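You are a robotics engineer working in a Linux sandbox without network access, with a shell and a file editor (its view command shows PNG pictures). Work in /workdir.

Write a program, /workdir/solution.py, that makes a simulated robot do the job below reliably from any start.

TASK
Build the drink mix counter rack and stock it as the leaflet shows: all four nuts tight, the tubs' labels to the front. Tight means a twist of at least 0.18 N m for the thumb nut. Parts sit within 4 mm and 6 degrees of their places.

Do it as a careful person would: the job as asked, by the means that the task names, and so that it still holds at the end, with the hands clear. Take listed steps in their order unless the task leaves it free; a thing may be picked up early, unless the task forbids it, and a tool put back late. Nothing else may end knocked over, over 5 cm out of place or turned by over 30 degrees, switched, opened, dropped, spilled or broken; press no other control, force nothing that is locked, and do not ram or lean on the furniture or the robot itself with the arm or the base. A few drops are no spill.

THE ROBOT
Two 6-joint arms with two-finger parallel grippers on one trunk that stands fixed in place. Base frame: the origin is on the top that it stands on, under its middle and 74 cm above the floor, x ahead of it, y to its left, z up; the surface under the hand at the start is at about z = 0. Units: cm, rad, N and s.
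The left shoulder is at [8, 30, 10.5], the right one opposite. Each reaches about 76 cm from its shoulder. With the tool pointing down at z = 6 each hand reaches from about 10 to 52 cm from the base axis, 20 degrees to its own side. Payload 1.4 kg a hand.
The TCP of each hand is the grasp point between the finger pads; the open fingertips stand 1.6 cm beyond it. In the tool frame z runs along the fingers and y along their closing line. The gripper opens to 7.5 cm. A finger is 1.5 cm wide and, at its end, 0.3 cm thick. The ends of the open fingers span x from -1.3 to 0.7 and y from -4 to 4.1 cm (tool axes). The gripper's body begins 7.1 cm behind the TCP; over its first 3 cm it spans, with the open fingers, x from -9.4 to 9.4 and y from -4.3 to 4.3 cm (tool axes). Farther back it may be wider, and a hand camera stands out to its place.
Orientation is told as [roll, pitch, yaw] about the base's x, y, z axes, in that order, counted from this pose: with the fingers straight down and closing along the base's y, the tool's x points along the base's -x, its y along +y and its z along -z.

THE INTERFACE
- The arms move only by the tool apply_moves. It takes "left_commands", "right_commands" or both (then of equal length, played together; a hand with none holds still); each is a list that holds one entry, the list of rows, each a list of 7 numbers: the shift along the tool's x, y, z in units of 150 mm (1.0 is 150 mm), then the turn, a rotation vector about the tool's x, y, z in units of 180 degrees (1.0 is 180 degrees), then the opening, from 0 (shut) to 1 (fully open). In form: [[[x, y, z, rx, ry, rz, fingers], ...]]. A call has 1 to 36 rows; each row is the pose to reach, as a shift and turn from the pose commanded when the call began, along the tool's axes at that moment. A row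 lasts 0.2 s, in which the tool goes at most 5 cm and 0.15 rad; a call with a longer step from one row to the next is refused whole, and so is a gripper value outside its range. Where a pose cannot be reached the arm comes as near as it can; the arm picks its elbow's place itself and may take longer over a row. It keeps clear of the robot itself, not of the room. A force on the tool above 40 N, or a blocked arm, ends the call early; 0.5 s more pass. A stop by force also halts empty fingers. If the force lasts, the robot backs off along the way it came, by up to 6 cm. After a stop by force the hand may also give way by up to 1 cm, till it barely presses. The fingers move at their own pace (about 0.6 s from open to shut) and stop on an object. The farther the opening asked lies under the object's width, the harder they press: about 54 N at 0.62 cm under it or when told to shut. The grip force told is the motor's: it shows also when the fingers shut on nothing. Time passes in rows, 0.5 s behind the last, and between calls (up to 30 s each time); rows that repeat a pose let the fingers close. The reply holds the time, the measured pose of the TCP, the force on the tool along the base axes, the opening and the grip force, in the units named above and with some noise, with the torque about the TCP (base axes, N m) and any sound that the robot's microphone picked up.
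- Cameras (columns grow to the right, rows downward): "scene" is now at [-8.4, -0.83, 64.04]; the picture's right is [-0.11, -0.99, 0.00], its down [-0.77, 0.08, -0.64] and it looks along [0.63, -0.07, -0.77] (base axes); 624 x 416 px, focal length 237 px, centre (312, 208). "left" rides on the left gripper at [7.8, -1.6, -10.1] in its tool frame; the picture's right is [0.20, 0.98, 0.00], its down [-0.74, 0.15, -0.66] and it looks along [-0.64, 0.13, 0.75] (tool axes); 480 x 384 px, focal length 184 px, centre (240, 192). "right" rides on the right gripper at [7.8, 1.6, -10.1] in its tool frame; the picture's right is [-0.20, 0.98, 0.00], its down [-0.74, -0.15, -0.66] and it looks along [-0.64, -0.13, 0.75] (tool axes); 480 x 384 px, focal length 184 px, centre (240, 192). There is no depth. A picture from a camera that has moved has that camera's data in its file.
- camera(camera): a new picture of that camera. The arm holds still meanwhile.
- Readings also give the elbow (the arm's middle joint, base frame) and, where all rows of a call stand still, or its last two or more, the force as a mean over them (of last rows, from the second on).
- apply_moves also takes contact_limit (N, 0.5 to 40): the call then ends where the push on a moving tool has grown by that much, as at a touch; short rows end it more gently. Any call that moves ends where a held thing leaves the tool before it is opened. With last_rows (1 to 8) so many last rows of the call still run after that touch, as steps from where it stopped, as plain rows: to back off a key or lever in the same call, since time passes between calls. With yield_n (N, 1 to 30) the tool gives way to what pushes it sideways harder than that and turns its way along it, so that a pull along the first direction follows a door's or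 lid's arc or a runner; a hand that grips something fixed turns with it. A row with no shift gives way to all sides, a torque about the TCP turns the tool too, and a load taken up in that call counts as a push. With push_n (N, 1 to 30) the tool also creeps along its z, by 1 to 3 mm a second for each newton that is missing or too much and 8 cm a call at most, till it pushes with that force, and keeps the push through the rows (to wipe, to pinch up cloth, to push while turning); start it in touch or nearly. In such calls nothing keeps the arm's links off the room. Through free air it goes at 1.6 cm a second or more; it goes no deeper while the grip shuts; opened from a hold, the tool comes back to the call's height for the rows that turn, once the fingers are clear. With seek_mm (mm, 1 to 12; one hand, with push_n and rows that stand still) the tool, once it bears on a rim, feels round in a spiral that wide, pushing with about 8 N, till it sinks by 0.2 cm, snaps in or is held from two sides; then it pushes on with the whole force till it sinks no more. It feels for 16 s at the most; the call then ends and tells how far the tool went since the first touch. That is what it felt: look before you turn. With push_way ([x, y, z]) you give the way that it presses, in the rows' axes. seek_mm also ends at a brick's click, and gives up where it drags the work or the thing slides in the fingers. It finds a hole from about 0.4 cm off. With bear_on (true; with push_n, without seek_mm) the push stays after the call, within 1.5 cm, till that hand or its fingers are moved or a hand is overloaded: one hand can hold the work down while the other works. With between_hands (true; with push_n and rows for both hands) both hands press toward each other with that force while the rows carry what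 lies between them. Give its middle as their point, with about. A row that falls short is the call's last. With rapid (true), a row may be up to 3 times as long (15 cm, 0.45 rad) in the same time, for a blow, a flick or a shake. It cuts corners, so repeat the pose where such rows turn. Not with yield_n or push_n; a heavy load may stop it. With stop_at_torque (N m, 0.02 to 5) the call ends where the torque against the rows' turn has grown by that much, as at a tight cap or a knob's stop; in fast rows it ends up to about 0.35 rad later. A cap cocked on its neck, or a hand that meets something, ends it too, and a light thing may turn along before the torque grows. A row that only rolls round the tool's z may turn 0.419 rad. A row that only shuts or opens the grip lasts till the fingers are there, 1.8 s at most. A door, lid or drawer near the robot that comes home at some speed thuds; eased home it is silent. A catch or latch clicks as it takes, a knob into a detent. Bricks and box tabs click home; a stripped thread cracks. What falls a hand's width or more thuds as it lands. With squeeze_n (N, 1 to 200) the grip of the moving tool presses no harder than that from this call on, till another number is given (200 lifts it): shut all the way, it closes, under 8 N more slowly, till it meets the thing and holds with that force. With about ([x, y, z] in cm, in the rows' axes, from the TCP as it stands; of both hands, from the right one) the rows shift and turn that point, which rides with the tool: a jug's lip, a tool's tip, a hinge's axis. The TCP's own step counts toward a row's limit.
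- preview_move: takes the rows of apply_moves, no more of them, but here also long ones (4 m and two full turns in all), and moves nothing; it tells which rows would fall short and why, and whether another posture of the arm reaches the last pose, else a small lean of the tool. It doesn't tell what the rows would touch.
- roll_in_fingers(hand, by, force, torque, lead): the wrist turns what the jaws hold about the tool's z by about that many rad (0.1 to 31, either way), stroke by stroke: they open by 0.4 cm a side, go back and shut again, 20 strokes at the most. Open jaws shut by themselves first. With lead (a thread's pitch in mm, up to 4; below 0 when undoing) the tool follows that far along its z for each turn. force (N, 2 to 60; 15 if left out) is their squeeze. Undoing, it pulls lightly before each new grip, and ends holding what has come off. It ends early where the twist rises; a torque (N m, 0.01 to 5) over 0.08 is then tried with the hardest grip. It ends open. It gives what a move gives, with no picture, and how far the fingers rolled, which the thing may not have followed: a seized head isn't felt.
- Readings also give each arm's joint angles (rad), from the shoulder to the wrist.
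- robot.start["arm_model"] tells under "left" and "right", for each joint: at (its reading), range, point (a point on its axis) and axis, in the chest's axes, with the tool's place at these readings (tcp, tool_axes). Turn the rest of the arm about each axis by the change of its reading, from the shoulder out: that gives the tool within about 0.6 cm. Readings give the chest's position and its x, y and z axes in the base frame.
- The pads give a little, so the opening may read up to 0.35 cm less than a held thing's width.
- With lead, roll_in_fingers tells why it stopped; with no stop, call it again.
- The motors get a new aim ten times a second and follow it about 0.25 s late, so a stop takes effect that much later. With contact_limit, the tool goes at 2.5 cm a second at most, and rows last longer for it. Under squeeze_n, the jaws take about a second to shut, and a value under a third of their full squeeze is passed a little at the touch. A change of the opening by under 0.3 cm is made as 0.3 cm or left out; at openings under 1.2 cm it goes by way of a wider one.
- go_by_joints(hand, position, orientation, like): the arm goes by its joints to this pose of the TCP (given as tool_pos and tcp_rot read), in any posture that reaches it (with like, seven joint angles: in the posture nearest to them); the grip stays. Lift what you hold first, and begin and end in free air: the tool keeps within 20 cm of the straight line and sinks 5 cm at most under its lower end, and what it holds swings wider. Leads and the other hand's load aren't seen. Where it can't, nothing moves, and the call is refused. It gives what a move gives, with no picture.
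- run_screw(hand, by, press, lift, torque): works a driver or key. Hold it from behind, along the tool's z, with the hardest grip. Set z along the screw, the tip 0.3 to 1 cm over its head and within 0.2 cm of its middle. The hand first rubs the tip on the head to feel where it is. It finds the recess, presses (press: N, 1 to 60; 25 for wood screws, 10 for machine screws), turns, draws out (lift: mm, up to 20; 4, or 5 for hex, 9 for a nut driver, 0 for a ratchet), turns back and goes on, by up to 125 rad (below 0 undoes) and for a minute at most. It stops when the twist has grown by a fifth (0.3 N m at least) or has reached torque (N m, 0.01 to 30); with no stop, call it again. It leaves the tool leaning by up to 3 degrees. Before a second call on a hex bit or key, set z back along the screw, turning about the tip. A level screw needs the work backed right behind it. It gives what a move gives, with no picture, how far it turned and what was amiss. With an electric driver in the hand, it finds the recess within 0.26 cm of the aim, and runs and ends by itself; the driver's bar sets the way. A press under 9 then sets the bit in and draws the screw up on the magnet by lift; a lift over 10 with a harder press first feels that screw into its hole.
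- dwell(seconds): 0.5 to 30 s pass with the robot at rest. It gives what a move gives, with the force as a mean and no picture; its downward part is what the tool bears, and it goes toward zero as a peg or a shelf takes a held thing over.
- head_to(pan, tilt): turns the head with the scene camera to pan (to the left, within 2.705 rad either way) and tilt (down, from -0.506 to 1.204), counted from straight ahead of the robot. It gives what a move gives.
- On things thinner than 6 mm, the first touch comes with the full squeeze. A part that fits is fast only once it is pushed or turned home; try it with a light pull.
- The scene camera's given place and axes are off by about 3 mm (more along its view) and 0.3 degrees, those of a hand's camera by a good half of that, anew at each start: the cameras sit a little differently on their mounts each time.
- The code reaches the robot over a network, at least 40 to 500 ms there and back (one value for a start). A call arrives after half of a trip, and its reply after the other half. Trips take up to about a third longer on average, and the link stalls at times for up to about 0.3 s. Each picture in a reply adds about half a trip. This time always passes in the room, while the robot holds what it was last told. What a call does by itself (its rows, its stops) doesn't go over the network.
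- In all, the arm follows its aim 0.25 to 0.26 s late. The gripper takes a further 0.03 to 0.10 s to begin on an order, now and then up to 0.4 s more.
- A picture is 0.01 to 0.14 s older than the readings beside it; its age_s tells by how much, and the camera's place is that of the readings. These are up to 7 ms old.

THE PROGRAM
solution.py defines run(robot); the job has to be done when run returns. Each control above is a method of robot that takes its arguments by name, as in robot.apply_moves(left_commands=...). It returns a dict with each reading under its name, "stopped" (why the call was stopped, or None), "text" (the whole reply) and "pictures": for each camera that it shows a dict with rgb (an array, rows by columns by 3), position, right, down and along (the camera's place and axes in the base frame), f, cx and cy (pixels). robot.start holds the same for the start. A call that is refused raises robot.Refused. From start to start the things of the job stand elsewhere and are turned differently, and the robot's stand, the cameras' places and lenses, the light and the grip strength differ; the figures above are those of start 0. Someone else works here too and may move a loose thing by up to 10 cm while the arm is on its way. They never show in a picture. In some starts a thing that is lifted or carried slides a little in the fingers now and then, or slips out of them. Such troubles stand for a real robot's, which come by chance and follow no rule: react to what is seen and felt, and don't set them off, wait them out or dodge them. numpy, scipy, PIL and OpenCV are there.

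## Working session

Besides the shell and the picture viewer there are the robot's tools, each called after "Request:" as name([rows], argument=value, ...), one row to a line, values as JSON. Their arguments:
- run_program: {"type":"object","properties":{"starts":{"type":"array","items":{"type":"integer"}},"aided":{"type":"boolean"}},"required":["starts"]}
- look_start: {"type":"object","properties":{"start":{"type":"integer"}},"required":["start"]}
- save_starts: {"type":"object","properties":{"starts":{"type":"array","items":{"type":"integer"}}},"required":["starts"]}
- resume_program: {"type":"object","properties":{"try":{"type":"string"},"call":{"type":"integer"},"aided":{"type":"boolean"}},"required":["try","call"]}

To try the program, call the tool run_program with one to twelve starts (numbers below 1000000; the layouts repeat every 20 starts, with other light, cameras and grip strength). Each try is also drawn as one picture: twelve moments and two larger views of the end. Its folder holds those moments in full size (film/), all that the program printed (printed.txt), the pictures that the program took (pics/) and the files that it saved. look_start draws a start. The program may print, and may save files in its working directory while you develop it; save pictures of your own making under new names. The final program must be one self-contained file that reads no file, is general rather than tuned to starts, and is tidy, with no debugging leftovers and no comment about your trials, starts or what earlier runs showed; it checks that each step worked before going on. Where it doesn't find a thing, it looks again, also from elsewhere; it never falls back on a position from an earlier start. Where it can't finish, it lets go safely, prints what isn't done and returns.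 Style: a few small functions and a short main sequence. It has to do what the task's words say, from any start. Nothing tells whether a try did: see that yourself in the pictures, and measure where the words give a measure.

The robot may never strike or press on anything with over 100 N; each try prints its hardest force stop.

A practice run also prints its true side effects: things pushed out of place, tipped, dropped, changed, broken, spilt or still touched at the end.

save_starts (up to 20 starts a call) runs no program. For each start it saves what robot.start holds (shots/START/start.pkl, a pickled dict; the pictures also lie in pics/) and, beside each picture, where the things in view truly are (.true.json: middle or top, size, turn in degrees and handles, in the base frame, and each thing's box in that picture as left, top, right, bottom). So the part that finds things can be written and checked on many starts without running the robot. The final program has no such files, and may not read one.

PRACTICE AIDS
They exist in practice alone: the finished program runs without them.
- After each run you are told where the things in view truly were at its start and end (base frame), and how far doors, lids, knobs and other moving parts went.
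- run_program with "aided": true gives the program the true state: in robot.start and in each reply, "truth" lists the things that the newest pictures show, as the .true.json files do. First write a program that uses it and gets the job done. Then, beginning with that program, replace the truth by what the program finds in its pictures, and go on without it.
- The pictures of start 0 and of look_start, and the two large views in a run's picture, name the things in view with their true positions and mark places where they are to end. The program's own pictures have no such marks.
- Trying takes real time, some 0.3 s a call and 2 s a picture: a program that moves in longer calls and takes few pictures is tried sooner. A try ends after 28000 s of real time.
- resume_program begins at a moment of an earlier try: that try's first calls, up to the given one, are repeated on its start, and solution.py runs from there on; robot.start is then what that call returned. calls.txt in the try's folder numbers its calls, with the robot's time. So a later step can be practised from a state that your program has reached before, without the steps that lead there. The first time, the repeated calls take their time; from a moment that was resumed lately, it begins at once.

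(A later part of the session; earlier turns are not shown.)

```bash
cd /workdir; ls; wc -l src/*; cat tools/build.sh
```

```text
dev
o001.jpg
o002.jpg
o003.jpg
o004.jpg
o005.jpg
o006.jpg
o007.jpg
o008.jpg
o009.jpg
o010.jpg
o011.jpg
o012.jpg
o013.jpg
o014.jpg
o015.jpg
o016.jpg
o017.jpg
o018.jpg
o019.jpg
o020.jpg
o021.jpg
pics
runs
shots
solution.py
src
start0
tools
view
   259 src/a_shapes.py
   374 src/b_belief.py
   349 src/c_arm.py
   233 src/d_world.py
   233 src/e_find.py
   467 src/f_handle.py
   231 src/g_steps.py
   181 src/h_build.py
    96 src/i_nuts.py
    45 src/j_tubs.py
   115 src/k_main.py
  2583 total
#!/bin/bash
# build.sh [dev files...] -> solution.py
cd /workdir
cat src/[a-z]_*.py "$@" > solution.py
cp solution.py tools/sol.py
```

```bash
cd /workdir; cat src/d_world.py
```

```text
# ---------------------------------------------------------------- the scene

ON_TABLE = spread((0.5, 0.5, 0.03), (0.1, 0.1, 2))
TUMBLED = spread(0.6, 9)
SLIDING = spread((0.2, 0.05, 1.0), (1.2, 7, 1.2))
JOINT_LEVERS = np.array([35, 35, 25, 18, 18, 8])
POLE = Shape(rounds=[(0.5, 0, 4.8, 0, 2.5), (0, 0, 2.5, 0, 65)])
ARM_PLATE = Shape([[(-3.7, 3.7), (-10.2, 10.2), (0, 0.6)]], rounds=[(0, 0, 5.5, 0, 9)])
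LEAFLET = Shape([[(0, 15), (-24, 26), (0, 35)]], spacing=20)
RIGHT_OF_US = Shape([[(12, 70), (-40, 0), (0, 7)], [(52, 70), (-40, 0), (0, 32)]], spacing=20)
LEFT_OF_US = Shape([[(-5, 60), (3, 40), (0, 13)], [(30, 60), (5, 40), (0, 32)]], spacing=20)


class World:
    """The robot, the parts that have been found, and what else stands in the way."""

    def __init__(self, robot):
        self.robot, self.belief = robot, Belief()
        self.head = Head(self.belief)
        self.arms = self.left, self.right = [Arm(robot, self.belief, side) for side in ("left", "right")]
        self.things, self.right_end, self.left_end, self.surveyed, self.troubles = [], -60, 58, False, 0
        self.fixtures = {"pole": (POLE, np.eye(4))} | {arm.side: (ARM_PLATE, shift(*arm.pivots[0, :2])) for arm in self.arms}

    def add(self, kind, local, sigma=ON_TABLE, parent=None, flavour=None):
        self.things.append(Thing(self.belief, kind, local, sigma, parent, flavour))
        return self.things[-1]

    def all(self, kind, flavour=None):
        return [t for t in self.things if t.kind == kind and flavour in (None, t.flavour)]

    def the(self, kind):
        return self.all(kind)[0]

    def at(self, kind, T):
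        """The part of this kind that is at about that pose's place, if any."""
        return next((t for t in self.all(kind) if not t.lost and norm(t.place() - T[:3, 3]) < 2), None)

    def loose(self, kind, flavour=None):
        return [t for t in self.all(kind, flavour) if not t.placed]

    def other(self, arm):
        return self.left if arm is self.right else self.right

    def solids(self, without=()):
        return [(t.shape, t.pose()) for t in self.things if t not in without and not t.lost]

    def view(self, owner):
        return owner.view(self.robot.camera(camera=owner.side)["pictures"][owner.side])

    def balls_in(self, view):
        return np.concatenate([arm.balls(arm.q, arm.gap)[0, :LIMBS - 4 if arm is view.owner else None]
                               for arm in self.arms])

    def sight(self, view):
        """A function that makes a thing's Sighting in this view."""
        balls = self.balls_in(view)
        return lambda thing: Sighting(view, thing, self.solids(), balls)

    def study(self, view, wanted=()):
        """Fits first the things that are well known, then each of the others, and those that have shifted."""
        sight, things = self.sight(view), [t for t in self.things if not t.lost]
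        sure = [t for t in things if t not in wanted and t.doubt() < 0.45] or things
        seen = fit(self.belief, sight, sure)
        for thing in [*wanted, *[t for t in things if t not in wanted]]:
            if thing not in sure:
                seen |= fit(self.belief, sight, [thing])
            if thing in seen and isinstance(thing.parent, Arm):
                seen |= self.second_guess(sight, seen[thing], SLIDING, 0.08)
            elif thing in seen and thing in wanted and thing.kind == "tub" and thing.parent:
                seen |= self.second_guess(sight, seen[thing], TUMBLED, 0.18)
            elif thing in seen and not seen[thing].fits and (thing in wanted or seen[thing].plain()):
                seen |= self.second_guess(sight, seen[thing], thing.play, 0.2)
        for thing, sighting in seen.items():
            thing.confirmed |= sighting.quality > 0.7 and sighting.plain()
            if thing.kind == "tub" and sighting.fits:
                read_label(self, view, thing)
        return seen

    def second_guess(self, sight, sighting, sigma, better):
        """Takes it that the part has shifted by about sigma, if it then fits the picture that much better."""
        thing, means, cov = sighting.thing, self.belief.means(), self.belief.cov.copy()
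        needed = max(0.65, sighting.quality + max(better, 7 / sighting.count))
        if needed < 0.97:
            thing.loosen(sigma)
            again = fit(self.belief, sight, [thing], needed).get(thing)
            if again and again.fits and again.quality * again.count > sighting.quality * sighting.count + 4:
                return {thing: again}
        self.belief.set_means(means)
        self.belief.cov = cov
        return {}

    def load(self, arm):
        return [t for t in self.things if t.rides_on(arm) and not t.lost]

    def gaps(self, balls, without=(), cap=8.0):
        """For each row of balls, its least distance from the parts and fixtures, up to the cap."""
        solids, flat = [*self.solids(without), *self.fixtures.values()], balls.reshape(-1, 4)
        least = np.full(len(flat), cap)
        apart = cdist([carry(T, shape.centre) for shape, T in solids], flat[:, :3]) - flat[:, 3]
        for (shape, T), distances in zip(solids, apart):
            near = np.flatnonzero(distances < cap + shape.radius)
            if len(near):
                least[near] = np.minimum(least[near], shape.distance(carry(inv(T), flat[near, :3])) - flat[near, 3])
        return least.reshape(balls.shape[:2]).min(1)

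    def clearance(self, arm, Q, gap=None, without=(), bare=False, cap=8.0):
        """For each row of angles, how near the arm comes to anything; if bare, without its load and the other arm."""
        load, other = self.load(arm), self.other(arm)
        whole = arm.balls(Q, arm.gap if gap is None else gap)
        balls, T, least = whole[:, 3:], arm.poses(Q), arm.own_gaps(np.atleast_2d(Q), whole)
        if load and not bare:
            points = np.concatenate([carry(t.mean, t.shape.points) for t in load])
            points = np.pad(points @ T[:, :3, :3].transpose(0, 2, 1) + T[:, None, :3, 3], ((0, 0), (0, 0), (0, 1)))
            balls, least = np.concatenate([balls, points], 1), np.minimum(least, ball_gaps(points, whole[:, :7]))
        if not bare:
            others = other.balls(other.q, other.gap)
            others = np.concatenate([others[:, :LIMBS], others[:, LIMBS::2]], 1)
            least = np.minimum(least, ball_gaps(np.concatenate([balls[:, :LIMBS], balls[:, LIMBS::3]], 1), others) - 1.5)
        least = np.minimum(least, (balls[..., 2] - balls[..., 3]).min(1) + 0.1)
        return np.minimum(least, self.gaps(balls, [*without, *load], cap))

    def route(self, arm, goal, margin):
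        """The corners of a way to these motor angles, round everything that is in the way."""
        def clearance(Q):
            return np.minimum(self.clearance(arm, Q, cap=margin), 60 * arm.room(Q) + margin)

        def samples():
            scatter = RANDOM.normal((0, -0.1, 0, -0.05, 0, 0), (0.35, 0.35, 0.35, 0.4, 0.3, 0.6), (3000, 6))
            nodes = between_rows(arm.q, goal, RANDOM.random(3000)) + scatter * RANDOM.uniform(0.3, 1.5, (3000, 1))
            nodes = np.concatenate([arm.raised(arm.q), arm.raised(goal), nodes])
            T = arm.nominal(nodes)
            return nodes[(arm.room(nodes) > 0.02) & (T[:, 2, 3] < 48) & (T[:, 2, 2] < 0)]

        return WayFinder(arm.q, goal, JOINT_LEVERS, clearance, margin).find(samples)

    def go(self, arm, goals, margin=2.8):
        """Goes to the first of these sets of motor angles to which there is a way. Tells if there was one."""
        for _ in range(3):
            corners = next((way for goal in goals if (way := self.route(arm, goal, margin)) is not None), None)
            if corners is None:
                return False
            stopped = arm.travel(corners[1:], 3 if self.load(arm) else 3.8)
            if stopped != OUT_OF_REACH:
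                break
        if stopped:
            raise Trouble(f"the {arm.side} arm was stopped on its way: {stopped}")
        return True

    def park(self, arm):
        """Swings the arm aside; if the other one shuts it in, that one first."""
        if not arm.is_parked() and not self.go(arm, arm.solve(arm.parked())[0], 3):
            if not [self.go(each, each.solve(each.parked())[0], 2) for each in (self.other(arm), arm)][1]:
                raise Trouble(f"the {arm.side} arm finds no way aside")

    def work_with(self, arm):
        self.park(self.other(arm))
        return arm

    def fence(self, right, left):
        """Takes it that the neighbours' things begin at these values of y."""
        self.fixtures |= {"right of us": (RIGHT_OF_US, shift(y=right)), "left of us": (LEFT_OF_US, shift(y=left))}


def between_rows(start, end, parts):
    return start + np.outer(parts, end - start)


class WayFinder:
    """Grows a tree of straight ways from either end till the two meet, asking for less room the longer it takes."""
    STEP, BATCH, ROUNDS = 1.5, 30, 36

    def __init__(self, start, goal, weights, clearance, margin):
        self.ends, self.weights, self.clearance, self.margin = np.array([start, goal]), weights, clearance, margin
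        self.at_ends = np.minimum(clearance(self.ends), margin) - 0.1

    def lengths(self, some, others):
        return cdist(some * self.weights, others * self.weights) + 1e-6

    def safety(self, points):
        """1 where the margin is kept, or as much of it as a near end allows; less where it is not."""
        gaps = self.clearance(points)
        gained = (gaps[:, None] - self.at_ends) / (0.12 * self.lengths(points, self.ends))
        return np.minimum(1, np.maximum(gaps / self.margin, gained.max(1)))

    def safety_along(self, a, b):
        return self.safety(np.linspace(a, b, int(norm((b - a) * self.weights) / self.STEP) + 3)[1:])

    def grow(self, tree, targets, least, steps):
        """Lengthens the ways of the tree that end nearest to the targets, toward them. Returns the new ways."""
        stems = [tree[k] for k in self.lengths(targets, np.array([way[-1] for way in tree])).argmin(1)]
        points, going = np.array([way[-1] for way in stems]), np.arange(len(targets))
        for _ in range(steps):
            rest = targets[going] - points[going]
            length = norm(rest * self.weights, axis=1) + 1e-9
            ahead = points[going] + rest * np.minimum(1, self.STEP / length)[:, None]
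            safe = self.safety(ahead) >= least
            points[going[safe]] = ahead[safe]
            going = going[safe & (length > self.STEP)]
            if not len(going):
                break
        ways = [[*stem, point] if (point != stem[-1]).any() else stem for stem, point in zip(stems, points)]
        tree += ways
        return ways

    def shorten(self, way, least):
        """Leaves out corners where that makes the way shorter and no less safe."""
        way = np.array(way)
        costs = self.lengths(way, way) + 6
        for a, b in itertools.combinations(range(len(way)), 2):
            safety = self.safety_along(way[a], way[b])
            costs[a, b] = costs[b, a] = costs[a, b] + 15 * (1 - safety).sum() + 500 * (safety.min() < 0.9 * least)
        previous, kept = dijkstra(costs, indices=len(way) - 1, return_predecessors=True)[1], [0]
        while kept[-1] != len(way) - 1:
            kept.append(previous[kept[-1]])
        return way[kept]

    def find(self, samples):
        """The corners of a way, or None. samples() gives the points that the trees grow toward."""
        if self.safety_along(*self.ends).min() == 1:
            return self.ends
        trees, samples = [[[end]] for end in self.ends], samples()
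        for k, side in itertools.product(range(self.ROUNDS), (0, 1)):
            least = max(0.3, 1 - k / 24)
            targets = samples.take(range(k * self.BATCH, (k + 1) * self.BATCH), 0, mode="wrap")
            grown = self.grow(trees[side], targets, least, 14)
            met = self.grow(trees[1 - side], np.array([way[-1] for way in grown]), least, 200)
            ways = [a + b[-2::-1] for a, b in zip(grown, met) if np.allclose(a[-1], b[-1])]
            if ways:
                way = min(ways, key=lambda way: norm(np.diff(way, axis=0) * self.weights, axis=1).sum())
                return self.shorten(way[::1 - 2 * side], least)
        return None
```

```bash
cd /workdir; cat src/c_arm.py
```

```text
# ---------------------------------------------------------------- the arms

JOINTS = [0, 1, 3, 4, 5, 6]
FRICTION = np.array([0.2, 0.45, 0.35, 0.25, 0.3, 0.25]) * DEG
FULL_GAP, TIP, LIMBS = 7.5, 1.6, 14
OUT_OF_REACH = "out of reach"
FINGER_HULL = np.array([(x, y, TIP + 0.05) for x in (-0.6, 0.6) for y in (0, 0.3)]
                       + [(x, y, z) for x, z in ((0.8, -6), (0.8, -7), (-8, -6), (-8, -7)) for y in (0, 2.2)])
BODY_HULL = np.array([(x, y, z) for x in (-10.3, 0.9) for y in (-5.8, 5.8) for z in (-6.3, -10)] + [(2, 0, -12.5)])
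# A finger is a blade that widens toward the tool's -x. Rows of balls: z, their centres' ends in x, count, radius.
FINGER_BALLS = np.array([(x, 0.7 * r - 0.05, z, r) for z, ends, count, r in (
    (1.27, (-0.3, 0.3), 2, 0.33), (0.45, (-1, 0.3), 3, 0.42), (-0.6, (-1.8, 0.2), 3, 0.55), (-1.8, (-2.7, 0), 3, 0.7),
    (-3.3, (-4, -0.2), 3, 0.95), (-5.1, (-6.2, -0.5), 4, 1.2), (-6.6, (-9.2, -0.6), 5, 1.3))
    for x in np.linspace(*ends, count)])
BODY_BALLS = np.array([(x, y, -8.6, 1.7) for x in (-8.6, -6, -3.4, -0.8) for y in (-2.7, 0, 2.7)]
                      + [(-4.4, 0, z, 3.1) for z in (-11, -14, -17)] + [(-8.7, 0, -10.8, 1.8)]
                      + [(x, 0, -11.7, 1.3) for x in (0, 2, 4, 6)])
TRUNK = Shape([[(4.5, 7.5), (y - 9.6, y + 9.6), (0, 4.2)] for y in (-30, 30)],
              rounds=[(-0.2, 0, 3.7, 0, 3.7), (0, 0, 2.2, 0, 65)], spacing=20)


def ball_gaps(some, others):
    """For each row, the least distance between two sets of balls."""
    a, b = np.float32(some[..., :3]), np.float32(others[..., :3]).transpose(0, 2, 1)
    squares = (a * a).sum(2, keepdims=True) + (b * b).sum(1, keepdims=True) - 2 * a @ b
    return ((np.sqrt(abs(squares)) - np.float32(others[:, None, :, 3])).min(2) - some[..., 3]).min(1)


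class Arm:
    """An arm's kinematics, its calibration and its moves.

    The calibration is: the twists of its foot and of its camera's mount, and for each joint an offset, sag by
    gravity's torque, play taken up by gravity, play taken up by the last motion, and a passing remainder.
    """
    FOOT, MOUNT, TERMS, PASSING = slice(0, 6), slice(6, 12), slice(12, 42), slice(36, 42)
    REMAINDER = np.array([0.06, 0.04, 0.04, 0.08, 0.08, 0.1]) * DEG

    def __init__(self, robot, belief, side):
        self.robot, self.belief, self.side, self.sign = robot, belief, side, 1 if side == "left" else -1
        start = robot.start
        model, chest = start["arm_model"][side], pose(np.array(start["chest axes"]).T, start["chest position"])
        self.home, self.limits = np.array(model["at"])[JOINTS], np.array(model["range"])[JOINTS]
        self.pivots = carry(chest, model["point"])[JOINTS]
        self.axes = np.array(model["axis"])[JOINTS] @ chest[:3, :3].T
        self.axes /= norm(self.axes, axis=1)[:, None]
        self.screws = np.zeros((6, 4, 4))
        for screw, axis, pivot in zip(self.screws, self.axes, self.pivots):
            screw[:3, :3], screw[:3, 3] = cross_matrix(axis), np.cross(pivot, axis)
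        self.tool = chest @ pose(Rotation.from_matrix(np.array(model["tool_axes"]).T).as_matrix(), model["tcp"])
        self.lens = Lens(start["pictures"][side])
        self.mount = inv(self.read_pose(start)) @ given_pose(start["pictures"][side])
        self.mean = np.zeros(42)
        self.slots = belief.join(self, np.r_[
            spread((1.2, 0.8, 0.5), (0.6, 0.8, 0.3)), spread(0.18, 0.2), np.array([1, 1, 1.2, 2.5, 2, 4]) * DEG,
            np.array([0, 0.1, 0.15, 0.8, 1, 0]) * DEG, np.array([0, 0, 0, 0.15, 0.15, 0]) * DEG,
            np.array([0.1, 0.02, 0.02, 0.03, 0.04, 0.06]) * DEG, self.REMAINDER])
        self.q, self.lead, self.drift, self.friction = self.home, np.zeros(6), np.zeros(6), FRICTION
        self.opening, self.held = FULL_GAP, None
        self.read(start)

    # kinematics

    def links(self, Q):
        """For each row of joint angles, how each link has moved from home."""
        angle = (np.atleast_2d(Q) - self.home)[..., None, None]
        moves = np.eye(4) + np.sin(angle) * self.screws + (1 - np.cos(angle)) * (self.screws @ self.screws)
        for k in range(1, 6):
            moves[:, k] = moves[:, k - 1] @ moves[:, k]
        return moves

    def nominal(self, Q):
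        return self.links(Q)[:, 5] @ self.tool

    def joint_lines(self, moves):
        turned = moves[..., :3, :3]
        return ((turned @ self.pivots[..., None])[..., 0] + moves[..., :3, 3], (turned @ self.axes[..., None])[..., 0])

    def error_terms(self, Q, drift=0.0):
        """What the joints' five kinds of error are proportional to."""
        moves = self.links(Q)
        points, axes = self.joint_lines(moves)
        masses = np.stack([(points[:, 1] + points[:, 2]) / 2, (points[:, 2] + points[:, 3]) / 2, points[:, 3],
                           points[:, 4], (moves[:, 5] @ self.tool @ [0, 0, -10, 1])[:, :3]], 1)
        borne = np.triu(np.ones((6, 5)), -1) * [1.3, 1.0, 0.4, 0.4, 0.7]
        levers = borne @ masses - borne.sum(1)[:, None] * points
        torque = (np.cross(levers, [0, 0, -0.098]) * axes).sum(2)
        ones = np.ones_like(torque)
        return np.stack([ones, torque, np.tanh(torque / 0.1), ones * drift, ones], 1)

    def joint_errors(self, Q, drift=0.0):
        return (self.error_terms(Q, drift) * self.mean[self.TERMS].reshape(5, 6)).sum(1)

    def foot(self):
        at = shift(*self.pivots[0])
        return at @ from_twist(self.mean[self.FOOT]) @ inv(at)

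    def true_links(self, Q, drift=0.0):
        return self.foot() @ self.links(Q + self.joint_errors(Q, drift))

    def poses(self, Q, drift=0.0):
        return self.true_links(np.atleast_2d(Q), drift)[:, 5] @ self.tool

    def pose(self):
        return self.poses(self.q, self.drift)[0]

    def jacobian(self):
        J = np.zeros((6, 42))
        points, axes = self.joint_lines(self.true_links(self.q, self.drift))
        by_joint = np.r_[np.cross(points[0], axes[0]).T, axes[0].T]
        J[:, self.FOOT] = adjoint(self.foot() @ shift(*self.pivots[0]))
        J[:, self.TERMS] = np.tile(by_joint, 5) * self.error_terms(self.q, self.drift).ravel()
        whole = np.zeros((6, len(self.belief.cov)))
        whole[:, self.slots] = J
        return whole

    def true_mount(self):
        return self.mount @ from_twist(self.mean[self.MOUNT])

    def camera_pose(self):
        return self.pose() @ self.true_mount()

    def camera_jacobian(self):
        J = self.jacobian()
        J[:, self.slots[self.MOUNT]] = adjoint(self.camera_pose())
        return J

    def nudge(self, change):
        self.mean = self.mean + change

    def solve_nominal(self, targets, seed=None):
        """Joint angles for the nominal arm, and whether they reach the targets."""
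        if seed is None:
            wrist = targets[:, :2, 3] - 17 * targets[:, :2, 2] - self.pivots[0, :2]
            bearing = np.arctan2(wrist[:, 1], wrist[:, 0])
            Q = np.tile([0, 0.3, 1.5, 1.0, np.pi / 2, 0], (len(targets), 1))
            Q[:, 0] = bearing * self.axes[0, 2]
            Q[:, 5] = wrap(np.arctan2(-targets[:, 0, 1], targets[:, 1, 1]) - bearing) * self.sign
        else:
            Q = np.tile(seed, (len(targets), 1))
        for _ in range(18):
            moves = self.links(Q)
            T, (points, axes) = moves[:, 5] @ self.tool, self.joint_lines(moves)
            miss = np.c_[targets[:, :3, 3] - T[:, :3, 3],
                         15 * Rotation.from_matrix(targets[:, :3, :3] @ T[:, :3, :3].transpose(0, 2, 1)).as_rotvec()]
            if abs(miss).max() < 1e-4:
                break
            J = np.concatenate([np.cross(axes, T[:, None, :3, 3] - points), 15 * axes], 2)
            step = np.linalg.solve(J @ J.transpose(0, 2, 1) + 0.05 * np.eye(6), J @ miss[..., None])[..., 0]
            Q = Q + step / np.maximum(1, abs(step).max(1, keepdims=True) / 0.5)
        return wrap(Q), abs(miss).max(1) < 0.02

    def solve(self, targets, seed=None):
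        """Motor angles for true tool poses, and each one's room to the joints' ends (below 0: out of reach)."""
        Q, reached = self.solve_nominal(inv(self.foot()) @ np.reshape(targets, (-1, 4, 4)), seed)
        Q = Q - self.joint_errors(Q - self.joint_errors(Q))
        return Q, np.where(reached, self.room(Q), -1)

    def room(self, Q):
        """How far the joints are from their ends, and from postures that are stretched or lean back too far."""
        Q = np.atleast_2d(Q)
        low, high = self.limits.T + [[0, 0, 0.5, 0, 0.42, 0], [0, 0, 0, 0, -0.42, 0]]
        wrist = self.joint_lines(self.links(Q * [0, 1, 1, 1, 1, 1]))[0][:, 3, 0] - self.pivots[0, 0]
        return np.minimum(np.minimum(Q - low, high - Q).min(1), wrist / 20)

    def bearing(self, place):
        return np.arctan2(place[1] - self.pivots[0, 1], place[0] - self.pivots[0, 0])

    def lifted(self, T, up, tip):
        """The tool pose raised by `up` and tipped away from the shoulder, which gives the wrist more room."""
        bearing = turn(z=self.bearing(T[:3, 3]))
        return shift(*T[:3, 3] + [0, 0, up]) @ bearing @ turn(y=-tip) @ inv(bearing) @ pose(T[:3, :3])

    def raised(self, q):
        """Some motor angles that lift the hand from these."""
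        T = self.poses(q)[0]
        Q, room = self.solve([self.lifted(T, up, tip * up) for up in (3, 6, 10, 15) for tip in (0, 0.02, 0.045)], q)
        return Q[room > 0]

    def parked(self):
        return self.ahead(self.sign * 97 * DEG, 42, 29, 55 * DEG)

    def is_parked(self):
        return self.miss(self.parked()) < 8

    def ahead(self, bearing, reach, height, pitch):
        """A pose in the arm's own plane."""
        place = self.pivots[0, :2] + reach * np.array([np.cos(bearing), np.sin(bearing)])
        return pointing((*place, height), bearing, pitch)

    def balls(self, Q, gap):
        """Balls (x, y, z, radius) that stand for the arm, for each row of angles. The fingers' come last."""
        moves = self.true_links(np.atleast_2d(Q))
        points, axes = self.joint_lines(moves)
        shoulder, elbow, wrist, motor = points[:, 1], points[:, 2], points[:, 3], points[:, 4]
        forearm = elbow + moves[:, 2, :3, :3] @ self.forearm_offset()
        limbs = [(shoulder + t * (elbow - shoulder), 4.2) for t in (0, 0.25, 0.5, 0.75)] + [(elbow, 5.5)]
        limbs += [(forearm + t * (wrist - forearm), 4.0) for t in (0, 0.2, 0.4, 0.6, 0.8, 1)]
        out = axes[:, 4] * self.sign
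        limbs += [(motor + 0.5 * out, 3.3), (motor + 2.8 * out, 3.8), ((motor + wrist) / 2 + 1.7 * out, 2.7)]
        fingers = FINGER_BALLS + [0, gap / 2, 0, 0]
        hand = np.r_[BODY_BALLS, [(*carry(self.mount, (0, 0, -1.2)), 1.9)], fingers, fingers * [1, -1, 1, 1]]
        T = moves[:, 5] @ self.tool
        centres = np.concatenate([np.stack([p for p, _ in limbs], 1),
                                  hand[:, :3] @ T[:, :3, :3].transpose(0, 2, 1) + T[:, None, :3, 3]], 1)
        radii = np.r_[[r for _, r in limbs], hand[:, 3]]
        return np.concatenate([centres, np.broadcast_to(radii[:, None], (len(T), len(radii), 1))], 2)

    def own_gaps(self, Q, balls):
        """For each row, about how far the balls are from where the robot refuses to go, going by its readings."""
        as_read = balls[:, 5:, :3] + (self.nominal(Q) - self.poses(Q))[:, None, :3, 3]
        gaps = TRUNK.distance(as_read.reshape(-1, 3)).reshape(len(Q), -1) - balls[:, 5:, 3]
        return np.minimum(gaps.min(1) - 1.6, ball_gaps(balls[:, LIMBS:], balls[:, :5]) - 0.8)

    def is_let(self, T, gap):
        """Whether the robot lets the tool come to this pose, and a little farther. Near its body, it is asked."""
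        Q = self.solve([T @ shift(z=-8), T @ shift(z=0.6)])[0]
        if self.own_gaps(Q, self.balls(Q, gap))[1] > 1.5:
            return True
        rows = [[*row[:6], gap / FULL_GAP] for row in self.rows([*np.linspace(self.q, Q[0], 10), Q[1]])]
        text = self.robot.preview_move(**{self.side + "_commands": [rows]})["text"]
        return not ("robot's body" in text and "no clear posture" in text)

    def forearm_offset(self):
        """The forearm begins 6 cm beside the elbow's axis."""
        along = self.pivots[3] - self.pivots[2]
        return carry(turn(*self.axes[2] * -76 * DEG), 6 * along / norm(along))

    def hulls(self, gap):
        """The gripper as its own camera sees it."""
        finger = FINGER_HULL + [0, gap / 2, 0]
        return [carry(inv(self.true_mount()), hull) for hull in (finger, finger * [1, -1, 1], BODY_HULL)]

    def view(self, picture):
        self.note_pose(given_pose(picture) @ inv(self.mount), self.q)
        return View(picture, self, self.hulls(self.gap))

    # readings

    def read_pose(self, reply):
        axes = Rotation.from_euler("xyz", reply[self.side + "_tcp_rot"]).as_matrix()
        return pose(axes, reply[self.side + "_tool_pos"]) @ DOWN

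    def read(self, reply):
        self.reply, self.gap = reply, reply[self.side + "_finger_gap"]
        self.note_pose(self.read_pose(reply), np.array(reply[self.side + "_joint angles"])[JOINTS])

    def note_pose(self, T, seed):
        q = self.solve_nominal(T[None], seed)[0][0]
        went, self.q = q - self.q, q
        self.lead = self.lead - went
        self.drift = np.clip(self.drift + went / (0.1 * DEG), -1, 1)
        keep = np.exp(-0.02 - abs(went).max() / 0.1)
        self.mean = np.r_[self.mean[:36], self.mean[self.PASSING] * keep]
        self.belief.loosen(self.slots[self.PASSING], self.REMAINDER * np.sqrt(1 - keep ** 2), keep)

    # moves

    def rows(self, aims):
        origin = inv(self.nominal(self.q + self.lead)[0])
        return [[*map(float, to_twist(origin @ T) / ([15] * 3 + [np.pi] * 3)), self.opening / FULL_GAP]
                for T in self.nominal(aims)]

    def send(self, aims, **options):
        return move({self: aims}, **options)

    def follow(self, path, free=True, **options):
        """Goes through the motor angles of the path, a row each, leading each joint by its friction."""
        aims, start, last, lead = [], self.q, self.q, self.lead
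        for q in path:
            going = abs(q - last) > 0.025 * DEG
            lead = np.where(going, np.sign(q - last) * self.friction, lead)
            last = np.where(going, q, last)
            aims.append(last + lead)
        for rows in np.array_split(np.array(aims), (len(aims) + 29) // 30):
            stopped = self.send(rows, **options)
            if stopped:
                return stopped
        if free:
            behind = np.clip(np.sign(lead) * (last - self.q), -0.5 * DEG, 0.5 * DEG) * (abs(last - start) > DEG)
            self.lead, self.friction = lead, np.clip(self.friction + 0.08 * behind, 0.1 * DEG, 1.0 * DEG)
        return None

    def travel(self, corners, speed):
        """Goes along straight lines in joint space at `speed` cm a row, gently stopping at each corner."""
        path = []
        for start, end in zip([self.q, *corners], corners):
            T = self.nominal(np.linspace(start, end, 30))
            turns = (Rotation.from_matrix(T[:-1, :3, :3]).inv() * Rotation.from_matrix(T[1:, :3, :3])).magnitude()
            effort = np.r_[0, np.cumsum(np.maximum(norm(np.diff(T[:, :3, 3], axis=0), axis=1) / speed, turns / 0.115))]
            count = int(effort[-1]) + 3
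            pace = np.minimum(1, np.minimum(np.arange(1, count + 1), np.arange(count, 0, -1)) / 2.5)
            parts = np.interp(np.cumsum(pace) / pace.sum() * effort[-1], effort, np.linspace(0, 1, 30))
            path += [*(start + np.outer(parts, end - start)), end]
        return self.follow(path)

    def along(self, poses):
        """Motor angles for a chain of true poses that begins near the present one."""
        Q, room = self.solve(np.r_[[self.pose()], poses], None if len(poses) > 12 else self.q)
        if room[-1] < -0.03:
            raise Trouble(f"the {self.side} hand cannot reach that far")
        return Q[1:] + (self.q - Q[0])

    def line(self, target, step=1.0, turn_step=0.1):
        """Motor angles along the straight way to a true pose."""
        here = self.pose()
        way = to_twist(inv(here) @ target)
        count = int(max(norm(way[:3]) / step, norm(way[3:]) / turn_step)) + 1
        return self.along([between(here, target, k / count) for k in range(1, count + 1)])

    def slide(self, target, step=1.0, **options):
        stopped = self.follow(self.line(target, step), **options)
        if stopped:
            raise Trouble(f"the {self.side} hand was stopped: {stopped}")

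    def advance(self, target):
        """Goes slowly toward a pose that may be blocked. The soft joints keep the push gentle."""
        self.slide(target, 0.4, free=False)

    def miss(self, target, lever=8.0):
        way = to_twist(inv(self.pose()) @ target)
        return np.hypot(norm(way[:3]), lever * norm(way[3:]))

    def settle(self, target, within=0.06, lever=8.0):
        """Corrects the pose till it is that near to the target, or three times."""
        for _ in range(3):
            if self.miss(target, lever) > within:
                self.slide(target)

    def grip(self, gap, force=200):
        self.opening = min(gap, FULL_GAP)
        self.send([self.q + self.lead], squeeze_n=force)


def move(aims, **options):
    """One call in which each arm gets a row for each of its sets of angles. Returns why it was stopped, or None."""
    jump = max(abs(rows[0] - arm.q - arm.lead).max() for arm, rows in aims.items())
    aims = {arm: np.r_[np.linspace(arm.q + arm.lead, rows[0], int(jump / 0.03) + 2)[1:-1][:36 - len(rows)], rows]
            if jump > 0.05 else np.array(rows) for arm, rows in aims.items()}
    robot, short = next(iter(aims)).robot, False
    reply = robot.apply_moves(**{arm.side + "_commands": [arm.rows(rows)] for arm, rows in aims.items()}, **options)
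    for arm, rows in aims.items():
        arm.lead = rows[-1] - arm.q
        arm.read(reply)
        if reply["stopped"] or "push_n" in options or OUT_OF_REACH in reply["text"]:
            short |= abs(arm.lead).max() > 3 * DEG
            arm.lead = np.zeros(6)
    return reply["stopped"] or (OUT_OF_REACH if short and OUT_OF_REACH in reply["text"] else None)
```

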